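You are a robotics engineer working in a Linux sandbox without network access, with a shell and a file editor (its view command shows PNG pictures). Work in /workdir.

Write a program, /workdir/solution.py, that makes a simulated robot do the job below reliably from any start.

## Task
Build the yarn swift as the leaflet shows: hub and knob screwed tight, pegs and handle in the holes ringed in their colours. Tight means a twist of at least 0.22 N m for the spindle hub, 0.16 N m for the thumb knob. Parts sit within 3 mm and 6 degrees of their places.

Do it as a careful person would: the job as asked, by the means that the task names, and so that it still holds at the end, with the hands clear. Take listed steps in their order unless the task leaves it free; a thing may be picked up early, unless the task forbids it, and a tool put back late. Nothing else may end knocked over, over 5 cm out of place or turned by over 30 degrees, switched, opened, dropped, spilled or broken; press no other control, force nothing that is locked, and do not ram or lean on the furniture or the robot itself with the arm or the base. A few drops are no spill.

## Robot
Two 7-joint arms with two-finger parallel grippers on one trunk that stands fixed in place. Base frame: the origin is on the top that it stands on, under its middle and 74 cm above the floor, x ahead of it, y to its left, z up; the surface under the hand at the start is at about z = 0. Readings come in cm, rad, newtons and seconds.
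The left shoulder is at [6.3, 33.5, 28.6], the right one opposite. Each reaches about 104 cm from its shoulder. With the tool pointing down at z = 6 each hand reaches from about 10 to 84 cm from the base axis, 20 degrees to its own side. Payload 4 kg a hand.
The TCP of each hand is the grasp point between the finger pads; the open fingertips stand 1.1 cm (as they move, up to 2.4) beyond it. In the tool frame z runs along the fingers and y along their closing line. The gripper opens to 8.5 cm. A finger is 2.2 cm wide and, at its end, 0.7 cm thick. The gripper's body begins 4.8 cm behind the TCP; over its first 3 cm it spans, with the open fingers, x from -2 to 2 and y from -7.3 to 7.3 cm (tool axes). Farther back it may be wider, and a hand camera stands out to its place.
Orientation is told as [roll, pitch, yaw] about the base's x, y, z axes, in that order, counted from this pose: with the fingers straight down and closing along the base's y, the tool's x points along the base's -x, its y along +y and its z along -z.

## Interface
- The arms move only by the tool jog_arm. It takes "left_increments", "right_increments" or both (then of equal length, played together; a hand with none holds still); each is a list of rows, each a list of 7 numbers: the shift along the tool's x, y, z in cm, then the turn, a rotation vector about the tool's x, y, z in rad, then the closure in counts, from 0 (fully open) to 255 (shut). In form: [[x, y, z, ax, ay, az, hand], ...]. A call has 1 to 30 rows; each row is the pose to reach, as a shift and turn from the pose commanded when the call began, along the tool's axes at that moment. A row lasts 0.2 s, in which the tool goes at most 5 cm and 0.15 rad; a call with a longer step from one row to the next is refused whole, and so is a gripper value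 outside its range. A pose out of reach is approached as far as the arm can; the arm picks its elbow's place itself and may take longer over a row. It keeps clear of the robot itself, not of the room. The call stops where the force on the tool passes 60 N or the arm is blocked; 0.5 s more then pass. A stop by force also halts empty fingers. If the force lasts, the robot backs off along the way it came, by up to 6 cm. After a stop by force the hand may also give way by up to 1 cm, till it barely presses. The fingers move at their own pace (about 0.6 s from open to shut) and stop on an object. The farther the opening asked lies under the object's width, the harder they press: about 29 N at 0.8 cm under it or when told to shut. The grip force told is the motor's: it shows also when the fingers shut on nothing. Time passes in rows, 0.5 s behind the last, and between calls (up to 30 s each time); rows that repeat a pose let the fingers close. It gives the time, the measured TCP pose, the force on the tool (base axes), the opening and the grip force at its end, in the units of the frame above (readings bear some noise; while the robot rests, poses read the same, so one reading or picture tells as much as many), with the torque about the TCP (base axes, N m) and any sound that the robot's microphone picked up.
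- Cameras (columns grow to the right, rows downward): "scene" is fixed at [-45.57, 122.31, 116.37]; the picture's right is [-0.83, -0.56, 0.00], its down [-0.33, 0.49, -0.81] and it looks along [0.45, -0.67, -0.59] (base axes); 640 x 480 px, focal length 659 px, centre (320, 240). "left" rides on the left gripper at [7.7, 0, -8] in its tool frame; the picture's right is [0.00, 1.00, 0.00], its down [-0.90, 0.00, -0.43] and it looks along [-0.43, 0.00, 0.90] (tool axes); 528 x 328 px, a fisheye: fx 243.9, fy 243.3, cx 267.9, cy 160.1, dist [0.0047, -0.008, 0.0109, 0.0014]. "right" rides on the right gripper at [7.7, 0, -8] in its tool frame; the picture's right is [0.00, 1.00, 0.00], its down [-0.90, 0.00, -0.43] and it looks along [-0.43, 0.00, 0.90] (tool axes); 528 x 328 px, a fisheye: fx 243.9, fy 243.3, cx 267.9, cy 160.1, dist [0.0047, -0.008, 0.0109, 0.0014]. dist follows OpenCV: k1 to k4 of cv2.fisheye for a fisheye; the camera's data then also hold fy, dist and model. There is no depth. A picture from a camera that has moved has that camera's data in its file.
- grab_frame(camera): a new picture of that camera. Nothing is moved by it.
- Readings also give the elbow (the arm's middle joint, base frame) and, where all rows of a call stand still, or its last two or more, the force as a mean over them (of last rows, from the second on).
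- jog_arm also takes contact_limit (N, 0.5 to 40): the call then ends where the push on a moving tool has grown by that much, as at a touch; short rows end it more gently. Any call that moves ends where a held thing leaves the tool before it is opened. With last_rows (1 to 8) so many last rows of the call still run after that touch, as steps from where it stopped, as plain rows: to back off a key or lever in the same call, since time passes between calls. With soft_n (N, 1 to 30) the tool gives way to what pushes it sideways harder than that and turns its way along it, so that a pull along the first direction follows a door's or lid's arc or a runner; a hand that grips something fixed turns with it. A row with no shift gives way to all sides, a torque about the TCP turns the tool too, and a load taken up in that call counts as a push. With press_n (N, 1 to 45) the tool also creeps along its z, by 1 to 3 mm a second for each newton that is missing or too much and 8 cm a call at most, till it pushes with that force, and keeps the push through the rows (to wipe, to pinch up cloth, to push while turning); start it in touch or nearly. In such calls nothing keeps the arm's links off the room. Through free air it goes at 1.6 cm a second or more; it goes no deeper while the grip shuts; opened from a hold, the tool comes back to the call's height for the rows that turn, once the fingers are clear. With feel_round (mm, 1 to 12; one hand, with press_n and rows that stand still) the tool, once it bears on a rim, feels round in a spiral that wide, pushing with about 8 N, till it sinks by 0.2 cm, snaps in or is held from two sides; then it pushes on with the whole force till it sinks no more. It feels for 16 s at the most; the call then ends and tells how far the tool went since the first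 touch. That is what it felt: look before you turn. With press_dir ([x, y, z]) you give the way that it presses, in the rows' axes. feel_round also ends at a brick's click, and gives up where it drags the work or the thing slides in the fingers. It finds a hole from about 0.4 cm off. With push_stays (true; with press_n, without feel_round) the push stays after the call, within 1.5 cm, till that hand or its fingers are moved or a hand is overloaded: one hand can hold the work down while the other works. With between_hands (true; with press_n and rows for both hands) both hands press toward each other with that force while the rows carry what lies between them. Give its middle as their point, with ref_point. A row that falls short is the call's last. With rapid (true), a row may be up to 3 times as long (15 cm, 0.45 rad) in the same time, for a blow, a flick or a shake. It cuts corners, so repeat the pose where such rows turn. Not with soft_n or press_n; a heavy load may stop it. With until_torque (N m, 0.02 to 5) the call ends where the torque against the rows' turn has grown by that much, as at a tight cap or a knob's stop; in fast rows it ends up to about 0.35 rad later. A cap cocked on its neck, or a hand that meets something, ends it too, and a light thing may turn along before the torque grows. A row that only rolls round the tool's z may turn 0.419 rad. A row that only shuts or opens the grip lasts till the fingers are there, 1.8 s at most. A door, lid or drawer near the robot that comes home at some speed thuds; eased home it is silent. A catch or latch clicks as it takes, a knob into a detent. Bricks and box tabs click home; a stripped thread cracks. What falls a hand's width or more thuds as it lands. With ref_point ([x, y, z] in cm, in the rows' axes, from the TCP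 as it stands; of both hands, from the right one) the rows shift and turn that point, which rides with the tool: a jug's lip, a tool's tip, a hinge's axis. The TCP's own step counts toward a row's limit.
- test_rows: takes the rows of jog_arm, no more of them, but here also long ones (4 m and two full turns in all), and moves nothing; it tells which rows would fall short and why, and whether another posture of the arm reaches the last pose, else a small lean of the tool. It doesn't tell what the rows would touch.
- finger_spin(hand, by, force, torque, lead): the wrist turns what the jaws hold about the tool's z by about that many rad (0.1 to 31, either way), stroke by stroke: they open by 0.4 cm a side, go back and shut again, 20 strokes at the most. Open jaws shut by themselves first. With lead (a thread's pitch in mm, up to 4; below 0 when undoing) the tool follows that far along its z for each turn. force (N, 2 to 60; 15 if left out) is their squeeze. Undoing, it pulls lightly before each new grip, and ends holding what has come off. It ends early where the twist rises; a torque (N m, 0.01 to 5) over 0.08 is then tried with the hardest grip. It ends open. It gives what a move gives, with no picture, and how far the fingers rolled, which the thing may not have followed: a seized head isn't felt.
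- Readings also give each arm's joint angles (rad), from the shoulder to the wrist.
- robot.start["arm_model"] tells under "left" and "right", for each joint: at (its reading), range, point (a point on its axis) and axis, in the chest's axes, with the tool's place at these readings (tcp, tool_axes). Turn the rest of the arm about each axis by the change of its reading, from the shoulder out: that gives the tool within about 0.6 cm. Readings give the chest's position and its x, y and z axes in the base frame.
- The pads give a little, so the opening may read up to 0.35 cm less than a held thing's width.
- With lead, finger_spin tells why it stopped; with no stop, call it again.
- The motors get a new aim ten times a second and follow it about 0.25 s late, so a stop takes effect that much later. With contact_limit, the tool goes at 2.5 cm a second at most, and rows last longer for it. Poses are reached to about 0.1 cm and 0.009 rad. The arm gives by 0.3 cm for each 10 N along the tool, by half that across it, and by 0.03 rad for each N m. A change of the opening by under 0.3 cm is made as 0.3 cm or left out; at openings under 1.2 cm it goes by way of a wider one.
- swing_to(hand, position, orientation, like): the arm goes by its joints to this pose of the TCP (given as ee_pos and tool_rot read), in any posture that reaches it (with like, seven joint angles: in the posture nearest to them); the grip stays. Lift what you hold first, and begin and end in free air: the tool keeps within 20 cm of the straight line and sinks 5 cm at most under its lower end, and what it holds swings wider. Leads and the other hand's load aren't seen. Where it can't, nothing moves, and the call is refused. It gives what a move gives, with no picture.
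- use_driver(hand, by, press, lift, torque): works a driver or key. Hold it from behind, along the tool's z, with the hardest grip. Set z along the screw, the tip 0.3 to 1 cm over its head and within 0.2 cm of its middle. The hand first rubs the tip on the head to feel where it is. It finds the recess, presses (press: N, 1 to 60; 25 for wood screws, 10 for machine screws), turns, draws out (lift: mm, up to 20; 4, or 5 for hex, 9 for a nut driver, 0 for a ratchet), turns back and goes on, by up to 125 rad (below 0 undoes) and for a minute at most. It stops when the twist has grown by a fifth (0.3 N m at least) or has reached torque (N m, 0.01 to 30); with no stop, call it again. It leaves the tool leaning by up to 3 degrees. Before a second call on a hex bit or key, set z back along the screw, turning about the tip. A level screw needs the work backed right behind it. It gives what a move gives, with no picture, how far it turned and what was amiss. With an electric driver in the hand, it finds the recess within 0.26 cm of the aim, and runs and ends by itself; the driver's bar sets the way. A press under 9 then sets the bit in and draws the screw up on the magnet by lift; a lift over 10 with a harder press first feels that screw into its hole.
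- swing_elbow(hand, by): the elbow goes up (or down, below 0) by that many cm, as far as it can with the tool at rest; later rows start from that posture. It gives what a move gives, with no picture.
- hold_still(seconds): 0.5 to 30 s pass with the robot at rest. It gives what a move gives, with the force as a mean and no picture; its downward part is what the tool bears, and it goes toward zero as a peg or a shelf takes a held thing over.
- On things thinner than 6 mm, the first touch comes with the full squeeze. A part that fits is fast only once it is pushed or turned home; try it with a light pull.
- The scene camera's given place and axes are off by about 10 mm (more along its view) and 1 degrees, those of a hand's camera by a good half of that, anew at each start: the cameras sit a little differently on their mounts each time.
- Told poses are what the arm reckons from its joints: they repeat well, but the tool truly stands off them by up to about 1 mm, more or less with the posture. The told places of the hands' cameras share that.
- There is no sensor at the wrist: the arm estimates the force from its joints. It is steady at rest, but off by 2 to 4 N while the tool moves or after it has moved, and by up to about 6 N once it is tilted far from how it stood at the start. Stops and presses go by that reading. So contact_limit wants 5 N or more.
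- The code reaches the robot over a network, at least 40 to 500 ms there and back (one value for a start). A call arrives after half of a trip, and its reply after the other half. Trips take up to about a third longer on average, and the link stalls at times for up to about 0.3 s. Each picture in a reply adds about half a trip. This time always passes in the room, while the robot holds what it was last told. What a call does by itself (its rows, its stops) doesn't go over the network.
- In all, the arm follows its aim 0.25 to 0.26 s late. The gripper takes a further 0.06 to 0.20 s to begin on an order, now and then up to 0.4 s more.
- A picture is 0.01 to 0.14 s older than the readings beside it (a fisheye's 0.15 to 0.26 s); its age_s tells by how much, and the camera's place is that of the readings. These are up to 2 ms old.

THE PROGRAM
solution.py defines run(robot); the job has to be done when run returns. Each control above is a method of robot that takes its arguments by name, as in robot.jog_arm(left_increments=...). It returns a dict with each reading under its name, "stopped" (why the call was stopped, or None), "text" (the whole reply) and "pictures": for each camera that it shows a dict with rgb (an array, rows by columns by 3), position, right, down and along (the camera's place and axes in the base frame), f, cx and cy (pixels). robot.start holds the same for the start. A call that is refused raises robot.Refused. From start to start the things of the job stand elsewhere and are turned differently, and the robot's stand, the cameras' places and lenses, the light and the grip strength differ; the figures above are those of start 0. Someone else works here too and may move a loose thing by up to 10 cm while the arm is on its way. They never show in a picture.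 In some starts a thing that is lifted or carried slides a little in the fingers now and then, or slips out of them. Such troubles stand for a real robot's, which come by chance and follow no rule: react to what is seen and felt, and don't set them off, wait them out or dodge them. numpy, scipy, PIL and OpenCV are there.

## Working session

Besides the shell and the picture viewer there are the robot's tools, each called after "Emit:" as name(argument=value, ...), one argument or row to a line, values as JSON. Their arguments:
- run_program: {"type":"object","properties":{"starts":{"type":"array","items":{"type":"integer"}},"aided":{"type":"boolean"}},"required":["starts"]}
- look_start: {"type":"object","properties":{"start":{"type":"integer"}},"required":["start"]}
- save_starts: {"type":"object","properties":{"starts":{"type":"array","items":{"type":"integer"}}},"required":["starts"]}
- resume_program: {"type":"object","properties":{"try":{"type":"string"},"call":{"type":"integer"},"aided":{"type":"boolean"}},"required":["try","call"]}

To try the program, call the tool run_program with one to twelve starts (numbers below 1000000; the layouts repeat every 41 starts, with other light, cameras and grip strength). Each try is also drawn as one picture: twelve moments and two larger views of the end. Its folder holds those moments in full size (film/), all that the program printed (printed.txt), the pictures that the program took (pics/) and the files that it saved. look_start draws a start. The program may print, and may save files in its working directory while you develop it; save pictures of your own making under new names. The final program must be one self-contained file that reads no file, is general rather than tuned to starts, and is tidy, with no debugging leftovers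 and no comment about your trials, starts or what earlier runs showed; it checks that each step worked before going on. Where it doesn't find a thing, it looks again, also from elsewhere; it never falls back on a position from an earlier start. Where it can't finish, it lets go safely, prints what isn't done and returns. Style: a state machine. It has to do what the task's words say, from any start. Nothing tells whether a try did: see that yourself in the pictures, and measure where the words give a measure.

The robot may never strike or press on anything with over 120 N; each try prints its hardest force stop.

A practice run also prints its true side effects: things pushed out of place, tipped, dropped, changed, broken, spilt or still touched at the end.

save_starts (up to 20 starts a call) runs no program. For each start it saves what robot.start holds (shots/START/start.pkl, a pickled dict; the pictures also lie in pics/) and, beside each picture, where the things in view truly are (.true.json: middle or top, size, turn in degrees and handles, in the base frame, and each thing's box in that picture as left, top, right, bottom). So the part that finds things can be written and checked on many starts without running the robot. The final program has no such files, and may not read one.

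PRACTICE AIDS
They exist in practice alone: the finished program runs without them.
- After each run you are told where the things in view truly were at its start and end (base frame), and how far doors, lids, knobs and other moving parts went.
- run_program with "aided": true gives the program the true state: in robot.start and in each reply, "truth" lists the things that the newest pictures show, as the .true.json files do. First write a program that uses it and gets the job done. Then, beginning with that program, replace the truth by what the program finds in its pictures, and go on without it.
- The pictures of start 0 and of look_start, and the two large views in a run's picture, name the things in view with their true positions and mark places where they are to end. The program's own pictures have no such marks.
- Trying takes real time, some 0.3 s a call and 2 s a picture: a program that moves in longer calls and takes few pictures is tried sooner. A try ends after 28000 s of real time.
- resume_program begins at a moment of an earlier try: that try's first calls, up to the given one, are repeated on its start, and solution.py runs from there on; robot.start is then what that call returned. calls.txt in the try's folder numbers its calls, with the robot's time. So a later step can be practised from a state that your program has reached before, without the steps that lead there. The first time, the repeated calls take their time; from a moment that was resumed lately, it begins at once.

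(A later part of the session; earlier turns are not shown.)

Emit:
run_program(
  starts=[0,3,12,28],
  aided=true,
)

```text
start 0: the program ran to its end; ended at 2180 s after 1048 calls; force stops 0; side effects: none; picture: runs/021_start0/film.png
truly, at the start (base frame, cm): studded foot bar middle [25.3, -2.8, 2.1], turned -14.0 degrees; cross foot bar middle [31.9, 12.0, 1.4], turned -162.0 degrees; bearing ring middle [50.9, 36.4, 0.4], turned 87.0 degrees; bearing ring middle [17.7, 36.9, 0.4], turned 12.0 degrees; lower arm middle [35.7, 29.6, 1.1], turned 179.0 degrees; upper arm middle [28.6, -20.1, 1.1], turned -16.0 degrees; skein peg middle [28.7, -31.2, 5.8], turned 2.0 degrees; skein peg middle [33.2, -31.1, 5.8], turned 2.0 degrees; skein peg middle [37.7, -30.9, 5.8], turned 2.0 degrees; skein peg middle [42.2, -30.8, 5.8], turned 2.0 degrees; winding handle middle [17.9, -33.0, 2.7], turned 123.0 degrees; spindle hub middle [40.5, 43.2, 1.8], turned 40.0 degrees; thumb knob middle [24.0, -41.6, 1.2], turned 84.0 degrees; yarn swift leaflet middle [65.6, 1.3, 13.3], turned -87.0 degrees; peg block middle [33.2, -31.1, 1.2], turned -88.0 degrees
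truly, at the end (base frame, cm): studded foot bar middle [37.4, -2.4, 2.1], turned 1.0 degrees; cross foot bar middle [37.3, -2.4, 1.4], turned -89.0 degrees; bearing ring middle [17.7, 36.9, 0.4], turned 12.0 degrees; lower arm middle [35.7, 29.6, 1.1], turned 179.0 degrees; upper arm middle [28.6, -20.1, 1.1], turned -16.0 degrees; skein peg middle [28.7, -31.2, 5.8], turned 2.0 degrees; skein peg middle [33.2, -31.1, 5.8], turned 2.0 degrees; skein peg middle [37.7, -30.9, 5.8], turned 2.0 degrees; winding handle middle [17.9, -33.0, 2.7], turned 123.0 degrees; spindle hub middle [37.4, -2.4, 6.7], turned 143.0 degrees; thumb knob middle [24.0, -41.6, 1.2], turned 84.0 degrees; felt needle pad middle [28.5, 86.0, 0.8], turned 0.0 degrees
SCREW: the spindle hub slipped out of the fingers
SEARCH: didn't find the spindle hub
SEARCH: didn't find the spindle hub
SEARCH: didn't find the spindle hub
SEARCH: didn't find the spindle hub
SEARCH: didn't find the spindle hub
SEARCH: didn't find the spindle hub
SEARCH: didn't find the spindle hub
SEARCH: didn't find the spindle hub
Not done: spindle hub, bearing ring, lower arm, upper arm, bearing ring, thumb knob, skein peg, skein peg, skein peg, skein peg, winding handle

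start 3: the program ran to its end; ended at 1758 s after 1038 calls; force stops 0; side effects: none; picture: runs/021_start3/film.png
truly, at the start (base frame, cm): studded foot bar middle [32.8, -0.3, 2.1], turned -84.0 degrees; cross foot bar middle [45.5, 0.8, 1.4], turned 113.0 degrees; bearing ring middle [13.3, 38.7, 0.4], turned -152.0 degrees; bearing ring middle [20.7, 5.5, 0.4], turned 118.0 degrees; lower arm middle [25.0, 19.7, 1.1], turned 176.0 degrees; upper arm middle [44.5, -22.7, 1.1], turned -3.0 degrees; skein peg middle [30.0, -33.0, 5.8], turned 0.0 degrees; skein peg middle [34.5, -33.0, 5.8], turned 0.0 degrees; skein peg middle [39.0, -33.0, 5.8], turned 0.0 degrees; skein peg middle [43.5, -33.0, 5.8], turned 0.0 degrees; winding handle middle [42.8, -15.0, 2.7], turned 73.0 degrees; spindle hub middle [24.7, 32.0, 1.8], turned -92.0 degrees; thumb knob middle [34.4, -42.1, 1.2], turned -72.0 degrees; yarn swift leaflet middle [65.4, 3.9, 13.3], turned -92.0 degrees; peg block middle [34.5, -33.0, 1.2], turned -90.0 degrees
truly, at the end (base frame, cm): studded foot bar middle [27.6, -4.8, 2.1], turned -174.0 degrees; cross foot bar middle [27.5, -4.8, 1.4], turned 96.0 degrees; bearing ring middle [13.3, 38.7, 0.4], turned -152.0 degrees; bearing ring middle [20.7, 5.5, 0.4], turned 118.0 degrees; lower arm middle [25.0, 19.7, 1.1], turned 176.0 degrees; upper arm middle [44.5, -22.7, 1.1], turned -3.0 degrees; skein peg middle [30.0, -33.0, 5.8], turned 0.0 degrees; skein peg middle [34.5, -33.0, 5.8], turned 0.0 degrees; skein peg middle [39.0, -33.0, 5.8], turned 0.0 degrees; skein peg middle [43.5, -33.0, 5.8], turned 0.0 degrees; winding handle middle [42.8, -15.0, 2.7], turned 73.0 degrees; spindle hub middle [27.6, -4.8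, 6.7], turned 101.0 degrees; thumb knob middle [34.4, -42.1, 1.2], turned -72.0 degrees; felt needle pad middle [28.5, 86.0, 0.8], turned 0.0 degrees
SCREW: the spindle hub slipped out of the fingers
SEARCH: didn't find the spindle hub
SEARCH: didn't find the spindle hub
SEARCH: didn't find the spindle hub
SEARCH: didn't find the spindle hub
SEARCH: didn't find the spindle hub
SEARCH: didn't find the spindle hub
SEARCH: didn't find the spindle hub
PLAN: found no way to take the spindle hub
Not done: spindle hub, bearing ring, lower arm, upper arm, bearing ring, thumb knob, skein peg, skein peg, skein peg, skein peg, winding handle

start 12: the program ran to its end; ended at 2185 s after 1003 calls; force stops 0; side effects: none; picture: runs/021_start12/film.png
truly, at the start (base frame, cm): studded foot bar middle [30.7, 4.8, 2.1], turned 165.0 degrees; cross foot bar middle [39.2, 20.5, 1.4], turned -8.0 degrees; bearing ring middle [45.4, 29.9, 0.4], turned -88.0 degrees; bearing ring middle [30.6, 31.9, 0.4], turned 162.0 degrees; lower arm middle [32.3, 38.9, 1.1], turned 1.0 degrees; upper arm middle [29.5, -11.9, 1.1], turned -168.0 degrees; skein peg middle [29.3, -25.3, 5.8], turned -20.0 degrees; skein peg middle [33.5, -26.8, 5.8], turned -20.0 degrees; skein peg middle [37.7, -28.3, 5.8], turned -20.0 degrees; skein peg middle [42.0, -29.8, 5.8], turned -20.0 degrees; winding handle middle [48.8, -29.5, 2.7], turned -127.0 degrees; spindle hub middle [21.8, 49.2, 1.8], turned -6.0 degrees; thumb knob middle [16.0, -27.5, 1.2], turned -68.0 degrees; peg block middle [33.5, -26.8, 1.2], turned -110.0 degrees; yarn swift leaflet middle [64.8, 5.8, 13.3], turned -93.0 degrees
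truly, at the end (base frame, cm): studded foot bar middle [25.7, 2.0, 2.1], turned -2.0 degrees; cross foot bar middle [25.7, 2.1, 1.4], turned 89.0 degrees; bearing ring middle [45.4, 29.9, 0.4], turned -88.0 degrees; bearing ring middle [30.6, 31.9, 0.4], turned 162.0 degrees; lower arm middle [32.3, 38.9, 1.1], turned 1.0 degrees; upper arm middle [29.4, -12.1, 1.1], turned -167.0 degrees; skein peg middle [29.3, -25.3, 5.8], turned -20.0 degrees; skein peg middle [33.5, -26.8, 5.8], turned -20.0 degrees; skein peg middle [37.7, -28.3, 5.8], turned -20.0 degrees; skein peg middle [42.0, -29.8, 5.8], turned -20.0 degrees; winding handle middle [48.8, -29.5, 2.7], turned -127.0 degrees; spindle hub middle [25.7, 2.0, 6.7], turned -173.0 degrees; thumb knob middle [16.0, -27.5, 1.2], turned -68.0 degrees
SCREW: the spindle hub slipped out of the fingers
SEARCH: didn't find the spindle hub
SEARCH: didn't find the spindle hub
SEARCH: didn't find the spindle hub
SEARCH: didn't find the spindle hub
SEARCH: didn't find the spindle hub
SEARCH: didn't find the spindle hub
SEARCH: didn't find the spindle hub
PICK: the spindle hub isn't where it was
Not done: spindle hub, bearing ring, lower arm, upper arm, bearing ring, thumb knob, skein peg, skein peg, skein peg, skein peg, winding handle

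start 28: the program ran to its end; ended at 2928 s after 2391 calls; force stops 0; side effects: swift hub is still touched; picture: runs/021_start28/film.png
truly, at the start (base frame, cm): studded foot bar middle [36.7, 19.6, 2.1], turned -140.0 degrees; cross foot bar middle [29.4, 56.3, 1.4], turned 42.0 degrees; bearing ring middle [54.3, 50.5, 0.4], turned 96.0 degrees; bearing ring middle [47.9, 44.6, 0.4], turned 41.0 degrees; lower arm middle [32.5, 38.8, 1.1], turned -1.0 degrees; upper arm middle [28.9, -12.2, 1.1], turned -2.0 degrees; skein peg middle [26.1, -21.2, 5.8], turned -4.0 degrees; skein peg middle [30.6, -21.6, 5.8], turned -4.0 degrees; skein peg middle [35.1, -21.9, 5.8], turned -4.0 degrees; skein peg middle [39.6, -22.2, 5.8], turned -4.0 degrees; winding handle middle [33.3, -27.3, 2.7], turned 61.0 degrees; spindle hub middle [15.7, 12.7, 1.8], turned 14.0 degrees; thumb knob middle [35.0, -1.8, 1.2], turned 142.0 degrees; yarn swift leaflet middle [59.8, 13.4, 13.3], turned -88.0 degrees; peg block middle [30.6, -21.6, 1.2], turned -94.0 degrees
truly, at the end (base frame, cm): studded foot bar middle [29.3, 13.7, 2.1], turned -119.0 degrees; cross foot bar middle [29.3, 13.7, 1.4], turned -30.0 degrees; bearing ring middle [54.3, 50.5, 0.4], turned 96.0 degrees; bearing ring middle [47.9, 44.6, 0.4], turned 41.0 degrees; lower arm middle [32.5, 38.8, 1.1], turned -1.0 degrees; upper arm middle [28.9, -12.2, 1.1], turned -2.0 degrees; skein peg middle [26.1, -21.2, 5.8], turned -4.0 degrees; skein peg middle [30.6, -21.6, 5.8], turned -4.0 degrees; skein peg middle [35.1, -21.9, 5.8], turned -4.0 degrees; skein peg middle [39.6, -22.2, 5.8], turned -4.0 degrees; winding handle middle [33.3, -27.3, 2.7], turned 61.0 degrees; spindle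 hub middle [29.3, 13.7, 7.4], turned 160.0 degrees; thumb knob middle [35.0, -1.8, 1.2], turned 142.0 degrees; yarn swift leaflet middle [59.8, 13.4, 13.3], turned -88.0 degrees; peg block middle [30.6, -21.6, 1.2], turned -94.0 degrees
SCREW: the spindle hub doesn't get tight
RECOVER: the arm stopped short (stopped in row 2 (right hand): the arm was blocked (upper arm on the robot's body); the commanded pose is now the measured one)
PLAN: found no way to park the right hand
PLAN: found no way to park the right hand
PLAN: found no way to park the right hand
PLAN: found no way to park the right hand
PLAN: found no way to park the right hand
PLAN: found no way to park the right hand
PLAN: found no way to park the right hand
GIVE_UP: found no way to park the right hand
Not done: spindle hub, bearing ring, lower arm, upper arm, bearing ring, thumb knob, skein peg, skein peg, skein peg, skein peg, winding handle
```

```bash
cd /workdir; cat > dev/lg.sh <<'E'
#!/bin/bash
# lg.sh run [from to]
cat /workdir/runs/$1/log.txt | sed -e 's/ tilt 0.0\/0//g' -e 's/  */ /g' | awk -v a=${2:-0} -v b=${3:-99999} '$1>=a && $1<=b' | cut -c1-200
E
dev/lg.sh 021_start0 200 520; dev/lg.sh 021_start28 170 300; dev/lg.sh 021_start28 2800 2900 | head -12
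```

```text
 203.7 CARRY spindle hub
 213.8 INSERT spindle hub
 213.8 hold 1.54 1.54 slid [-0.05 0.05 0.12] -0.88 [spindle [-0.07 -0.04 -0.13] tilt 0.8/0]
 213.8 swift matched 0.95 like 0.85 [studded [ 0.01 -0.04 -0.05] y-0.0]
 216.8 hold 1.63 1.63 slid [-0.02 -0.03 0.07] -0.7 [spindle [-0.09 -0.05 -0.25] tilt 0.6/1]
 216.8 swift matched 0.96 like 0.84 [studded [-0.03 -0.05 -0.05] y0.0]
 219.3 over [0. 0.04 0.98]
 221.2 lowered 0.34 [-0.5 0.4 -0.2]
 238.7 | ['the left tool went since the first touch: [0.26, 0.19, -0.59]'] z 6.89 F [ 2.3 -1.5 6.1]
 238.7 felt -0.29 [0.19 0.17]
 238.7 SCREW spindle hub
 244.5 stroke 183.92 turns 0.0 at [33.69 -1.42 6.79] [ 5.1 2.3 10.7] [-0.19 -0.17 -0.01] 3.56 [41.59 26.59 50.09]
 261.0 stroke 225.06 turns 0.51 at [33.64 -1.45 6.54] [-5.5 4.8 13.9] [ 0. -0.13 -0.04] 3.59 [36.2 23.69 56.3 ]
 277.3 stroke 225.34 turns 1.14 at [33.73 -1.45 6.52] [-0.3 2.2 12.2] [ 0.03 -0.03 0.04] 3.51 [34.7 22.72 57.61]
 296.2 stroke 234.68 turns 1.76 at [33.84 -1.42 6.33] [-1.4 3.8 13. ] [ 0.02 0.07 -0.07] 3.56 [31.6 20.69 59.61]
 313.1 stroke 234.48 turns 2.41 at [33.74 -1.49 6.41] [-3.5 5.4 12.3] [-0.21 0.04 -0.01] 3.59 [32.7 21.4 58.9]
 330.1 stroke 234.84 turns 3.07 at [33.76 -1.42 6.29] [-0.2 3.1 13.2] [-0.08 0.17 0.01] 3.51 [34. 22.09 58.1 ]
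 348.9 stroke 234.68 turns 3.72 at [33.83 -1.4 6.15] [-2.1 1.5 12.1] [-0.09 0.09 0.06] 3.51 [34.79 22.7 57.5 ]
 366.8 stroke 229.34 turns 4.37 at [33.84 -1.44 6.21] [-1.9 5.2 12.4] [-0.11 -0.18 -0.01] 3.56 [34.49 22.52 57.7 ]
 383.8 stroke 224.76 turns 5.01 at [33.77 -1.45 6.07] [-5.3 3.7 13.2] [-0.15 -0.06 0.12] 3.59 [34.69 22.5 57.5 ]
 399.8 | ['stopped in row 19 (left hand): the torque grew by the amount asked'] z 6.15 F [-0.1 0.9 0.6]
 399.8 stroke 142.37 turns 5.63 at [33.76 -1.32 6.15] [-0.1 0.9 0.6] [-0.19 0.06 -0.09] 3.56 [28.28 18.11 61.09]
 401.7 tighten [33.96 -1.36 6.14] 71.91 [-1.1 3.1 12.8] [-0.17 0.12 0.25] 3.56
 401.7 [('studd', -3.0, 2.1), ('lower', 179.0, 1.1), ('spind', 153.0, 6.7)] [0.16, 0.2, 0.12]
 409.9 tighten [33.98 -1.39 6.09] 65.89 [-2.3 3.2 13.5] [-0.14 -0.04 0.21] 3.56
 409.9 [('studd', -3.0, 2.1), ('lower', 179.0, 1.1), ('spind', 148.0, 6.7)] [0.14, 0.11, 0.08]
 418.2 tighten [33.99 -1.44 5.89] 59.99 [ 0.2 1.7 12.9] [-0.12 0.28 0.08] 3.59
 418.2 [('studd', -3.0, 2.1), ('lower', 179.0, 1.1), ('spind', 148.0, 6.7)] [0.07, 0.07, 0.06]
 426.6 tighten [33.99 -1.5 5.84] 54.09 [-0.3 0.5 8.3] [-0.58 0.38 -0.26] 3.59
 426.6 [('studd', -3.0, 2.1), ('lower', 179.0, 1.1), ('spind', 148.0, 6.7)] [0.05, -0.29, -0.03]
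 434.8 tighten [34.13 -1.41 5.83] 48.41 [-0.3 0.6 10.2] [ 0.37 -0.23 -0.3 ] 3.51
 434.8 [('studd', -2.0, 2.1), ('lower', 179.0, 1.1), ('spind', 149.0, 6.7)] [-0.07, -0.16, -0.17]
 443.0 tighten [34.12 -1.34 5.83] 42.91 [-0.4 5.7 16.6] [-0.74 0.07 0.14] 3.56
 443.0 [('studd', -2.0, 2.1), ('lower', 179.0, 1.1), ('spind', 148.0, 6.7)] [-0.05, -0.37, 0.34]
 450.7 | ['stopped in row 2 (left hand): the torque grew by the amount asked'] z 5.84 F [ 1.4 -0.6 0.7]
 450.7 stroke 1.57 turns 6.12 at [34.19 -1.26 5.84] [ 1.4 -0.6 0.7] [ 0.98 0. -0.11] 3.56 [31. 20.01 59.8 ]
 452.6 tighten [34.26 -1.32 5.82] 36.15 [-1. 7.1 13.6] [-1.27 -0.15 0.07] 3.56
 452.6 [('studd', -1.0, 2.1), ('lower', 179.0, 1.1), ('spind', 146.0, 6.7)] [0.01, -0.09, -0.24]
 460.9 tighten [34.3 -1.29 5.83] 30.88 [-0.5 5.9 14.5] [-0.31 0. 0.22] 3.56
 460.9 [('studd', -1.0, 2.1), ('lower', 179.0, 1.1), ('spind', 145.0, 6.7)] [0.27, -0.1, 0.34]
 469.1 tighten [34.25 -1.25 5.83] 24.92 [-1. 3.5 12.9] [ 0.91 -0.08 0.07] 3.56
 469.1 [('studd', -1.0, 2.1), ('lower', 179.0, 1.1), ('spind', 145.0, 6.7)] [-0.03, 0.13, 0.01]
 477.3 tighten [34.33 -1.26 5.83] 19.08 [0.9 1.8 8.6] [ 0.54 -0.11 -0.27] 3.59
 477.3 [('studd', -1.0, 2.1), ('lower', 179.0, 1.1), ('spind', 145.0, 6.7)] [0.13, -0.11, 0.09]
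 485.6 tighten [34.35 -1.25 5.83] 12.89 [-1.2 7.5 12.9] [-1.28 -0.22 -0.13] 3.56
 485.6 [('studd', 0.0, 2.1), ('lower', 179.0, 1.1), ('spind', 145.0, 6.7)] [-0.22, -0.21, -0.26]
 493.9 tighten [34.33 -1.24 5.83] 7.16 [-0.6 7. 12.6] [-1.22 -0.07 -0.2 ] 3.56
 493.9 [('studd', 0.0, 2.1), ('lower', 179.0, 1.1), ('spind', 146.0, 6.7)] [0.03, -0.17, -0.2]
 511.1 | ['stopped in row 3 (left hand): the torque grew by the amount asked'] z 6.02 F [ 1.4 2.4 -0.2]
 511.1 stroke 9.78 turns 6.22 at [34.25 -1.34 6.02] [ 1.4 2.4 -0.2] [-0.33 0.15 0.02] 3.56 [19.19 10.69 61.72]
 513.0 tighten [34.35 -1.42 5.93] -143.07 [-2.4 5.6 12. ] [-0.24 -0.05 0.11] 3.56
 513.0 [('studd', 1.0, 2.1), ('lower', 179.0, 1.1), ('spind', 147.0, 6.7)] [0.08, 0.09, 0.08]
 172.4 SET_DOWN spindle hub
 172.4 hold 1.03 1.74 slid [0.37 0.03 0.84] -30.97 [spindle [ 0.04 0.16 -0.28] tilt 30.8/30]
 177.0 set down -0.35
 180.2 confirm spindle hub matched 0.12 like 0.72 sight 1.0 moved [-0.47 -1.43] [spindle [ 0.29 0.82 -0. ] ]
 180.2 find spindle hub 0.84 [41.92 17.83 4. ] [spindle [0.02 0.03 0. ] ]
 180.2 PLAN spindle hub
 180.2 try spindle hub right 0.1 from [ 0.96 62.25 3.6 4.03 0. 0. ] to [ 1.11 51.89 7. 4.14 0. 0. ] open 5.38 True True
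 180.2 PICK spindle hub
 186.0 confirm spindle hub matched 0.81 like 0.83 sight 1.0 moved [-0.05 0.01] [spindle [-0.03 0.05 0. ] ]
 190.8 grasp off [-0.05 -0.01 0.02]
 193.7 CARRY spindle hub
 196.4 INSERT spindle hub
 196.4 hold 1.56 1.56 slid [-0.06 -0.03 0.13] -0.95 [spindle [-0.04 -0.06 -0.18] tilt 1.1/0]
 196.4 swift matched 0.84 like 0.82 [studded [-0. -0.08 -0.05] y0.0]
 198.8 hold 1.57 1.57 slid [-0.03 0.03 0.05] -0.58 [spindle [ 0.03 -0. -0.18] tilt 0.7/1]
 198.8 swift matched 0.89 like 0.81 [studded [ 0.02 -0.06 -0.05] y0.1]
 201.0 over [-0.06 0.03 1.03]
 203.1 lowered -0.15 [ 0.1 -0.1 2.6]
 203.1 SCREW spindle hub
 208.3 | ["right hand out of reach, approached as far as the arm can: row 14 (row 14: the arm would meet the robot's body; short by 0.0 cm an"] z 6.97 F [-4.2 -2.8 11.7]
 208.3 stroke 103.53 turns 0.0 at [29.01 13.64 6.97] [-4.2 -2.8 11.7] [-0.03 0.12 0.1 ] 3.56 [-2.39 6.41 40.81]
 209.2 | ["right hand out of reach, approached as far as the arm can: row 1 (row 1: the arm would meet the robot's body; short by 0.0 cm and ", "stopped in row 1 (right hand): the arm was blocked (arm
 209.2 tighten [29.02 13.63 6.97] -163.0 [-1.2 -0.2 1.6] [0.2 0. 0.03] 3.56
 209.2 [('studd', -119.0, 2.1), ('lower', -1.0, 1.1), ('spind', 159.0, 7.4)] [0.01, 0.0, 0.0]
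 215.4 | ["right hand out of reach, approached as far as the arm can: row 1 (row 1: the arm would meet the robot's body; short by 0.0 cm and ", "stopped in row 1 (right hand): the arm was blocked (arm
 215.4 tighten [29. 13.64 6.97] -163.0 [-0.6 -0.5 1.5] [ 0.15 -0.08 -0.02] 3.56
 215.4 [('studd', -119.0, 2.1), ('lower', -1.0, 1.1), ('spind', 159.0, 7.4)] [0.0, -0.01, -0.02]
 221.6 | ["right hand out of reach, approached as far as the arm can: row 1 (row 1: the arm would meet the robot's body; short by 0.0 cm and ", "stopped in row 1 (right hand): the arm was blocked (arm
 221.6 stroke -0.01 turns 0.29 at [29.01 13.64 6.97] [-0.6 -0.5 1.4] [ 0.15 -0.08 -0.03] 3.56 [-2.5 6.41 40.8 ]
 222.4 | ["right hand out of reach, approached as far as the arm can: row 1 (row 1: the arm would meet the robot's body; short by 0.0 cm and ", "stopped in row 1 (right hand): the arm was blocked (arm
 222.4 tighten [29.01 13.64 6.97] -163.0 [-0.6 -0.5 1.3] [ 0.15 -0.07 -0.02] 3.56
 222.4 [('studd', -119.0, 2.1), ('lower', -1.0, 1.1), ('spind', 159.0, 7.4)] [-0.01, -0.03, -0.03]
 228.6 | ["right hand out of reach, approached as far as the arm can: row 1 (row 1: the arm would meet the robot's body; short by 0.0 cm and ", 'the right upper arm leant on something, up to 11 N'] z 
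 228.6 tighten [29.04 13.64 6.97] -164.2 [-1.7 -1. 1.2] [-0.08 -0.11 0.12] 3.56
 228.6 [('studd', -120.0, 2.1), ('lower', -1.0, 1.1), ('spind', 158.0, 7.4)] [0.11, 0.11, 0.09]
 234.9 | ["right hand out of reach, approached as far as the arm can: row 1 (row 1: the arm would meet the robot's body; short by 0.0 cm and ", 'the right upper arm leant on something, up to 11 N'] z 
 234.9 stroke -0.01 turns 0.34 at [29.06 13.66 6.96] [-4.2 -2.3 11.8] [-0.17 -0.1 0.09] 3.56 [-2.6 7. 38.6]
 235.8 | ["right hand out of reach, approached as far as the arm can: row 1 (row 1: the arm would meet the robot's body; short by 0.0 cm and ", 'the right upper arm leant on something, up to 11 N'] z 
 235.8 tighten [29.07 13.67 6.94] -164.2 [-3.9 -2.3 11.5] [-0.17 -0.1 0.09] 3.56
 235.8 [('studd', -120.0, 2.1), ('lower', -1.0, 1.1), ('spind', 158.0, 7.4)] [0.09, 0.08, 0.1]
 242.0 | ["right hand out of reach, approached as far as the arm can: row 1 (row 1: the arm would meet the robot's body; short by 0.0 cm and ", 'the right upper arm leant on something, up to 15 N'] z 
 242.0 tighten [29.09 13.67 6.94] -164.2 [-3.3 -0.8 13.4] [-0.16 -0.05 0.1 ] 3.56
 242.0 [('studd', -120.0, 2.1), ('lower', -1.0, 1.1), ('spind', 158.0, 7.4)] [0.11, 0.1, 0.09]
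 248.3 | ["right hand out of reach, approached as far as the arm can: row 1 (row 1: the arm would meet the robot's body; short by 0.0 cm and ", 'the right upper arm leant on something, up to 15 N'] z 
 248.3 stroke 0.09 turns 0.38 at [29.11 13.67 6.94] [-3.2 -0.6 13.4] [-0.15 -0.08 0.09] 3.56 [-2.6 7. 38.6]
 249.2 | ["right hand out of reach, approached as far as the arm can: row 1 (row 1: the arm would meet the robot's body; short by 0.0 cm and ", 'the right upper arm leant on something, up to 15 N'] z 
 249.2 tighten [29.12 13.67 6.94] -164.32 [-3.4 -0.6 13.4] [-0.13 -0.1 0.08] 3.56
 249.2 [('studd', -120.0, 2.1), ('lower', -1.0, 1.1), ('spind', 158.0, 7.4)] [0.08, 0.09, 0.08]
 255.4 | ["right hand out of reach, approached as far as the arm can: row 1 (row 1: the arm would meet the robot's body; short by 0.0 cm and ", 'the right upper arm leant on something, up to 16 N'] z 
 255.4 tighten [29.14 13.66 6.95] -164.32 [-3.2 -0.4 13.2] [-0.16 -0.12 0.09] 3.56
 255.4 [('studd', -120.0, 2.1), ('lower', -1.0, 1.1), ('spind', 158.0, 7.4)] [0.08, 0.08, 0.09]
 261.7 | ["right hand out of reach, approached as far as the arm can: row 1 (row 1: the arm would meet the robot's body; short by 0.0 cm and ", 'the right upper arm leant on something, up to 16 N'] z 
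 261.7 stroke -0.01 turns 0.43 at [29.15 13.66 6.95] [-2.7 -0.5 12.7] [-0.15 -0.1 0.09] 3.56 [-2.6 7. 38.6]
 262.6 | ["right hand out of reach, approached as far as the arm can: row 1 (row 1: the arm would meet the robot's body; short by 0.0 cm and ", 'the right upper arm leant on something, up to 16 N'] z 
 262.6 tighten [29.15 13.66 6.95] -164.32 [-2.8 -0.6 12.6] [-0.13 -0.12 0.09] 3.56
 262.6 [('studd', -120.0, 2.1), ('lower', -1.0, 1.1), ('spind', 158.0, 7.4)] [0.08, 0.09, 0.09]
 268.9 | ["right hand out of reach, approached as far as the arm can: row 1 (row 1: the arm would meet the robot's body; short by 0.0 cm and ", 'the right upper arm leant on something, up to 17 N'] z 
 268.9 tighten [29.16 13.66 6.95] -164.32 [-2.5 -0.5 12.2] [-0.16 -0.13 0.09] 3.56
 268.9 [('studd', -120.0, 2.1), ('lower', -1.0, 1.1), ('spind', 158.0, 7.4)] [0.07, 0.08, 0.08]
 275.1 | ["right hand out of reach, approached as far as the arm can: row 1 (row 1: the arm would meet the robot's body; short by 0.0 cm and ", 'the right upper arm leant on something, up to 17 N'] z 
 275.1 stroke -0.01 turns 0.48 at [29.17 13.66 6.95] [-2.4 -0.5 12.3] [-0.16 -0.16 0.09] 3.56 [-2.6 7. 38.6]
 276.1 | ["right hand out of reach, approached as far as the arm can: row 1 (row 1: the arm would meet the robot's body; short by 0.0 cm and ", 'the right upper arm leant on something, up to 17 N'] z 
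 276.1 tighten [29.18 13.66 6.95] -164.32 [-2.3 -0.6 12.1] [-0.14 -0.15 0.08] 3.56
 276.1 [('studd', -120.0, 2.1), ('lower', -1.0, 1.1), ('spind', 158.0, 7.4)] [0.09, 0.09, 0.08]
 282.3 | ["right hand out of reach, approached as far as the arm can: row 1 (row 1: the arm would meet the robot's body; short by 0.0 cm and ", 'the right upper arm leant on something, up to 17 N'] z 
 282.3 tighten [29.18 13.66 6.95] -164.32 [-2.1 -0.6 11.8] [-0.18 -0.18 0.08] 3.56
 282.3 [('studd', -120.0, 2.1), ('lower', -1.0, 1.1), ('spind', 158.0, 7.4)] [0.08, 0.08, 0.08]
 288.5 | ["right hand out of reach, approached as far as the arm can: row 1 (row 1: the arm would meet the robot's body; short by 0.0 cm and ", 'the right upper arm leant on something, up to 17 N'] z 
 288.5 stroke 0.05 turns 0.53 at [29.2 13.68 6.95] [-1.8 -0.5 11.4] [-0.19 -0.16 0.08] 3.56 [-2.6 7. 38.6]
 289.4 | ["right hand out of reach, approached as far as the arm can: row 1 (row 1: the arm would meet the robot's body; short by 0.0 cm and ", 'the right upper arm leant on something, up to 17 N'] z 
 289.4 tighten [29.2 13.68 6.95] -164.37 [-1.7 -0.4 11.5] [-0.2 -0.15 0.08] 3.56
 289.4 [('studd', -120.0, 2.1), ('lower', -1.0, 1.1), ('spind', 158.0, 7.4)] [0.08, 0.08, 0.07]
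 295.7 | ["right hand out of reach, approached as far as the arm can: row 1 (row 1: the arm would meet the robot's body; short by 0.0 cm and ", 'the right upper arm leant on something, up to 17 N'] z 
 295.7 tighten [29.21 13.68 6.95] -164.37 [-1.7 -1.5 11.3] [-0.21 -0.18 0.08] 3.56
 295.7 [('studd', -120.0, 2.1), ('lower', -1.0, 1.1), ('spind', 158.0, 7.4)] [0.07, 0.07, 0.08]
2800.0 | ["right hand out of reach, approached as far as the arm can: row 1 (row 1: the arm would meet the robot's body; short by 0.0 cm and ", 'the right upper arm leant on something, up to 14 N'] z 
2800.0 tighten [29.28 13.66 6.68] -164.26 [-0.2 -1.1 11.6] [-0.23 -0.06 0.1 ] 3.52
2800.0 [('studd', -119.0, 2.1), ('lower', -1.0, 1.1), ('spind', 161.0, 7.4)] [0.09, 0.1, 0.09]
2806.2 | ["right hand out of reach, approached as far as the arm can: row 1 (row 1: the arm would meet the robot's body; short by 0.0 cm and ", 'the right upper arm leant on something, up to 14 N'] z 
2806.2 stroke 0.0 turns 9.17 at [29.28 13.66 6.68] [-0.3 -1.3 11.6] [-0.21 -0.08 0.1 ] 3.52 [-2.61 7. 38.39]
2807.1 | ["right hand out of reach, approached as far as the arm can: row 1 (row 1: the arm would meet the robot's body; short by 0.0 cm and ", 'the right upper arm leant on something, up to 14 N'] z 
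2807.1 tighten [29.28 13.66 6.68] -164.26 [-0.2 -1.1 11.5] [-0.22 -0.06 0.1 ] 3.52
2807.1 [('studd', -119.0, 2.1), ('lower', -1.0, 1.1), ('spind', 161.0, 7.4)] [0.09, 0.1, 0.1]
2813.3 | ["right hand out of reach, approached as far as the arm can: row 1 (row 1: the arm would meet the robot's body; short by 0.0 cm and ", 'the right upper arm leant on something, up to 14 N'] z 
2813.3 tighten [29.28 13.66 6.68] -164.26 [-0.2 -1.2 11.5] [-0.19 -0.06 0.1 ] 3.52
2813.3 [('studd', -119.0, 2.1), ('lower', -1.0, 1.1), ('spind', 161.0, 7.4)] [0.09, 0.09, 0.1]
2819.6 | ["right hand out of reach, approached as far as the arm can: row 1 (row 1: the arm would meet the robot's body; short by 0.0 cm and ", 'the right upper arm leant on something, up to 14 N'] z 
```

```bash
cd /workdir; for s in 0 3 12; do dev/lg.sh 021_start$s | grep -v "\[('" | grep -B7 -A9 -m1 "TROUBLE SCREW" | cut -c1-170; echo; done; grep -n " 38[0-9]\.\| 39[0-9]\." runs/021_start0/calls.txt; for s in 3 12; do dev/lg.sh 021_start$s | grep -v "\[('" | grep "stroke\|tighten" | head -24 | cut -c1-150; done
```

```text
 564.9 tighten [34.9 -1.43 5.8 ] 179.67 [0.4 4.3 9.3] [-0.69 0.06 0.1 ] 3.51
 573.2 tighten [34.9 -1.4 5.8] 174.12 [-0.3 5.6 12.3] [-1.08 -0.04 0.02] 3.56
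 581.4 tighten [34.89 -1.33 5.82] 168.22 [ 0. 1.9 13.6] [0.98 0.05 0.37] 3.59
 589.7 tighten [34.77 -1.3 5.84] 162.09 [ 0.3 2.6 10.1] [ 0.82 0.26 -0.1 ] 3.59
 597.2 | ['stopped in row 2 (left hand): the torque grew by the amount asked'] z 5.81 F [-3.5 0. 0.4]
 597.2 stroke 2.7 turns 6.43 at [34.5 -1.31 5.81] [-3.5 0. 0.4] [ 0.02 -0.09 0.03] 3.25 [23.61 14.4 61.99]
 598.6 | ['stopped in row 3 (left hand): the held thing left the tool'] z 5.65 F [0.7 2.2 0.3]
 598.6 TROUBLE SCREW the spindle hub slipped out of the fingers
 598.6 RECOVER spindle hub
 602.5 SEARCH spindle hub
 607.7 sits spindle hub [-0.01 -0. 2.11] matched 0.47 like 0.7 2.0 [spindle [-3.94 0.76 2.11] tilt 0.1/0]
 607.7 find spindle hub 0.0 False 
 613.5 sits spindle hub [-0.01 -0. 2.11] matched 0.34 like 0.61 3.0 [spindle [-3.93 0.76 2.11] tilt 0.1/0]
 613.5 find spindle hub 0.0 False 
 619.2 sits spindle hub [-0.01 -0. 2.12] matched 0.29 like 0.53 4.0 [spindle [-3.93 0.76 2.12] tilt 0.1/0]
 619.2 find spindle hub 0.0 False 
 619.2 sits spindle hub [-0.01 -0. 2.12] matched 0.29 like 0.53 4.0 [spindle [-3.93 0.76 2.12] tilt 0.1/0]

 460.0 tighten [28.31 -2.31 5.81] -81.19 [-0.6 2.3 9. ] [-0.42 0.17 0.25] 3.55
 466.5 tighten [28.36 -2.18 5.82] -86.8 [ 2.1 -0.6 12. ] [0.96 0.37 0.35] 3.55
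 473.0 tighten [28.43 -2.06 5.84] -92.88 [ 1.7 -0.5 15.7] [ 0.45 0.38 -0.23] 3.55
 479.6 tighten [28.48 -1.92 5.84] -97.93 [ 2.4 2.3 13.9] [ 0.38 -0.13 0.3 ] 3.48
 486.1 tighten [28.63 -1.78 5.56] -104.4 [ 5.4 5.5 11.1] [ 0.06 -0.01 -0.06] 3.37
 492.0 | ['stopped in row 2 (right hand): the torque grew by the amount asked'] z 5.36 F [-2.8 2.8 1. ]
 492.0 stroke 4.2 turns 6.51 at [28.55 -1.8 5.36] [-2.8 2.8 1. ] [ 0.42 -0.17 -0.09] 1.41 [ 20.9 -15.18 63.7 ]
 493.6 TROUBLE SCREW the spindle hub slipped out of the fingers
 493.6 RECOVER spindle hub
 497.2 SEARCH spindle hub
 501.9 sits spindle hub [ 0.03 -0.01 2.25] matched 0.42 like 0.92 2.0 [spindle [-0.02 1.8 2.25] tilt 0.3/0]
 501.9 find spindle hub 0.0 False 
 506.5 sits spindle hub [ 0.03 -0.01 2.25] matched 0.28 like 0.89 3.0 [spindle [-0.02 1.8 2.25] tilt 0.3/0]
 506.5 find spindle hub 0.0 False 
 511.2 sits spindle hub [ 0.04 -0.01 2.25] matched 0.24 like 0.84 4.0 [spindle [-0.02 1.8 2.25] tilt 0.3/0]
 511.2 find spindle hub 0.0 False 
 511.2 sits spindle hub [ 0.04 -0.01 2.25] matched 0.24 like 0.84 4.0 [spindle [-0.02 1.8 2.25] tilt 0.3/0]

 585.0 stroke 2.15 turns 6.34 at [27.46 7.73 5.85] [ 0.3 -1.4 -1.1] [0.05 0.13 0.02] 3.53 [27.81 24.39 63.49]
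 586.9 tighten [27.53 7.83 5.85] 51.28 [-1. 5.6 16.1] [-0.14 0.01 0.37] 3.53
 595.9 tighten [27.57 7.81 5.84] 45.26 [-1.5 8.1 17.4] [-1.12 -0.05 0.43] 3.55
 604.8 tighten [27.46 7.82 5.83] 39.42 [-1.4 5.9 11.8] [-1.08 0.08 0.17] 3.55
 613.8 tighten [27.28 7.75 5.84] 33.52 [-4.5 0.9 7. ] [0.05 0.34 0.26] 3.48
 622.5 tighten [27.11 7.71 5.73] 27.79 [-8.8 1.7 14.2] [0.24 0.11 0.17] 3.29
 631.3 | ['stopped in row 5 (left hand): the held thing left the tool'] z 5.2 F [ 1.3 0.9 -0.4]
 631.3 TROUBLE SCREW the spindle hub slipped out of the fingers
 631.3 RECOVER spindle hub
 635.1 SEARCH spindle hub
 639.9 sits spindle hub [ 0.02 -0.02 2.1 ] matched 0.46 like 0.67 2.0 [spindle [-2.33 -1.42 2.1 ] tilt 0.4/0]
 639.9 find spindle hub 0.0 False 
 646.1 sits spindle hub [ 0.02 -0.02 2.09] matched 0.32 like 0.58 3.0 [spindle [-2.33 -1.42 2.09] tilt 0.4/0]
 646.1 find spindle hub 0.0 False 
 652.1 sits spindle hub [ 0.02 -0.02 2.09] matched 0.27 like 0.52 4.0 [spindle [-2.33 -1.42 2.09] tilt 0.4/0]
 652.1 find spindle hub 0.0 False 
 652.1 sits spindle hub [ 0.02 -0.02 2.09] matched 0.27 like 0.52 4.0 [spindle [-2.33 -1.42 2.09] tilt 0.4/0]

154:154 383.8 s jog_arm
155:155 385.5 s jog_arm
156:156 390.1 s jog_arm
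157:157 391.4 s jog_arm
158:158 393.6 s jog_arm
159:159 399.8 s jog_arm
 199.3 stroke 198.34 turns 0.0 at [27.53 -3.03 6.51] [-1.4 4.3 12.9] [-0.04 -0.09 -0.01] 3.55 [ 6.51 -6. 60.89]
 214.1 stroke 225.92 turns 0.55 at [27.59 -2.86 6.39] [-9.7 -2.6 18.2] [-0.12 -0.45 -0.06] 3.55 [ 7.8 -6.79 61.5 ]
 228.6 stroke 224.65 turns 1.18 at [27.63 -3.05 6.35] [-1.6 -3.3 13.2] [-0.24 -0.05 -0.15] 3.59 [ 8.49 -7.5 62. ]
 243.3 stroke 224.96 turns 1.8 at [27.57 -3.03 6.27] [-4.9 1.7 15. ] [-0.2 -0.23 0.05] 3.55 [ 9.29 -8.22 62.39]
 258.2 stroke 224.27 turns 2.43 at [27.56 -3.14 6.18] [-6.4 -5.1 13.5] [-0.12 -0.03 -0.11] 3.55 [ 9.4 -8.09 62.3 ]
 267.6 stroke 13.1 turns 3.05 at [27.42 -3.05 6.25] [ 0.2 1.1 -0.2] [-0.36 0.2 0.03] 3.55 [ 22.9 -18.48 64.29]
 269.2 tighten [27.44 -2.97 6.18] -54.37 [-2.2 -1.5 11.9] [-0.37 0.09 -0.01] 3.55
 275.8 tighten [27.47 -2.94 6.18] -60.27 [-3.5 -2.2 12.7] [-0.24 0.01 0.13] 3.55
 286.5 stroke 200.07 turns 3.12 at [27.58 -3.18 6.09] [ 0. -5.3 13.1] [-0.17 0.17 0.05] 3.55 [10.08 -8.51 62.61]
 301.2 stroke 224.75 turns 3.67 at [27.55 -2.92 6.03] [-4.7 2.4 9.5] [-0.27 0.05 -0.23] 3.51 [10.11 -8.39 62.49]
 317.5 stroke 224.53 turns 4.3 at [27.59 -3.02 5.97] [-6.8 -6.8 18. ] [-0.11 -0.18 0.01] 3.55 [10.12 -8.29 62.39]
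 332.2 stroke 225.41 turns 4.92 at [27.51 -3.06 5.88] [-2.8 -0.9 11.6] [-0.19 -0.62 0.05] 3.59 [10.6 -8.6 62.62]
 347.4 stroke 196.85 turns 5.55 at [27.55 -3.05 5.83] [-1.2 2.4 0.1] [-0.46 -0.06 0.04] 3.55 [ 15.19 -12.49 64.2 ]
 349.0 tighten [27.69 -3.06 5.82] 166.39 [-0.3 0.1 2.7] [-0.44 -0.19 0.22] 3.55
 355.5 tighten [27.76 -3.08 5.83] 160.6 [ 3.5 -2.4 14.9] [-1.58 0.17 0.15] 3.55
 362.0 tighten [27.72 -3.05 5.83] 154.7 [ 1. -1.1 6.9] [0.68 0.29 0.4 ] 3.59
 368.6 tighten [27.7 -3.06 5.83] 149.03 [2.4 1.1 7.2] [0.22 0.37 0.24] 3.59
 375.1 tighten [27.7 -3.07 5.82] 143.01 [ 1.3 -5. 9.6] [0.93 0.16 0.07] 3.55
 381.6 tighten [27.71 -3.02 5.82] 137.28 [ 1.5 -4.7 17.6] [-0.45 0.4 -0.3 ] 3.55
 395.9 stroke 17.26 turns 6.19 at [27.72 -2.91 5.83] [0.6 0.2 0.2] [0.13 0.31 0.02] 3.55 [ 26.4 -20.09 63.1 ]
 397.5 tighten [27.78 -2.92 5.82] -21.03 [ 0.5 -7. 16.7] [ 0.64 0.1 -0.1 ] 3.55
 404.1 tighten [27.91 -2.88 5.83] -26.7 [-2.7 -6.4 17.6] [ 0.41 -0.41 -0.13] 3.59
 409.9 stroke 3.41 turns 6.27 at [27.85 -2.87 5.86] [ 0. -1.2 0.8] [-0.06 0.33 -0.17] 3.55 [ 25.4 -19.41 63.4 ]
 411.5 tighten [27.92 -2.86 5.83] -35.52 [-1.6 -4.1 17.7] [-0.7 -0.23 -0.3 ] 3.55
 248.9 stroke 231.28 turns 0.0 at [27.72 7.42 6.87] [ 2.3 6.3 13. ] [-0.06 0.07 0.06] 3.6 [41.21 32.31 51.59]
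 265.6 stroke 224.87 turns 0.64 at [27.59 7.55 6.58] [-7. 3.2 10.9] [0.17 0.29 0.08] 3.6 [35.11 29.6 58.8 ]
 283.0 stroke 235.06 turns 1.27 at [27.46 7.5 6.55] [-2.8 1.5 13.6] [-0.01 0.17 -0.04] 3.6 [31.09 27.19 61.9 ]
 299.9 stroke 235.22 turns 1.92 at [27.54 7.59 6.52] [ 3.9 2.3 13.7] [-0.03 -0.04 0.07] 3.6 [31.5 27.29 61.61]
 311.4 stroke 17.1 turns 2.57 at [27.45 7.66 6.47] [-0.3 0.2 -0.2] [0.04 0.06 0.09] 3.6 [18.11 17.4 65.8 ]
 313.5 tighten [27.45 7.65 6.45] -138.6 [-1.7 2.8 12.3] [ 0.09 -0.04 0.05] 3.6
 322.4 tighten [27.46 7.63 6.45] -144.27 [ 0.1 2.3 12. ] [0.09 0.22 0.09] 3.6
 337.4 stroke 220.38 turns 2.65 at [27.48 7.56 6.34] [-0.9 4.3 11.5] [0.02 0.25 0.13] 3.55 [33.59 28.2 59.99]
 355.0 stroke 224.09 turns 3.26 at [27.41 7.6 6.3 ] [-1.6 -2.9 16.4] [0.06 0.15 0.08] 3.6 [33.01 28.09 60.51]
 372.2 stroke 225.65 turns 3.89 at [27.47 7.6 6.19] [-0.9 6.8 11.4] [0.04 0.07 0.13] 3.6 [33. 28.02 60.49]
 389.6 stroke 234.58 turns 4.51 at [27.35 7.59 6.17] [-6.5 -0.1 13.5] [-0.04 -0.01 0.18] 3.55 [29.99 26.1 62.39]
 408.5 stroke 235.13 turns 5.17 at [27.41 7.71 6.09] [-0.6 4.3 11.5] [-0.13 0.08 0.14] 3.55 [30.6 26.48 62.11]
 421.8 stroke 82.45 turns 5.82 at [27.3 7.73 6.19] [-0.6 0.5 -0.7] [-0.14 0.12 0.09] 3.6 [20.49 19.19 65.59]
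 423.8 tighten [27.34 7.7 6.09] 157.22 [-1.9 2.9 14. ] [-0.09 0.18 0.3 ] 3.6
 432.5 tighten [27.38 7.67 6.05] 152.01 [-1.4 1.7 12. ] [-0.04 0.15 0.29] 3.55
 441.4 tighten [27.39 7.65 5.91] 145.99 [-0.9 1.3 12.2] [-0.07 0.03 0.22] 3.55
 450.4 tighten [27.41 7.63 5.84] 140.32 [-0.6 2.3 11. ] [-0.5 0.09 0.11] 3.55
 459.1 tighten [27.46 7.82 5.82] 134.19 [ 0.8 2.8 17.1] [1.13 0.23 0.25] 3.55
 467.9 tighten [27.39 7.76 5.82] 128.69 [ 1.2 -0.1 8.9] [ 1.12 0.19 -0.03] 3.55
 475.9 stroke 0.51 turns 6.14 at [27.43 7.76 5.85] [ 1.2 -0.1 5. ] [0.77 0.35 0.01] 3.53 [22.89 20.8 65.1 ]
 477.9 tighten [27.57 7.7 5.83] 123.42 [-1.1 4.4 20.1] [-0.19 0.2 0.49] 3.53
 486.8 tighten [27.5 7.74 5.83] 117.17 [-0.3 4. 10.4] [-1.21 -0.15 0.13] 3.53
 495.7 tighten [27.58 7.75 5.83] 112.02 [ 2.2 0.2 10. ] [0.83 0.17 0.19] 3.55
 504.5 tighten [27.5 7.74 5.84] 105.71 [ 0.7 -0.2 7.8] [-0.27 0.07 0.15] 3.6
```

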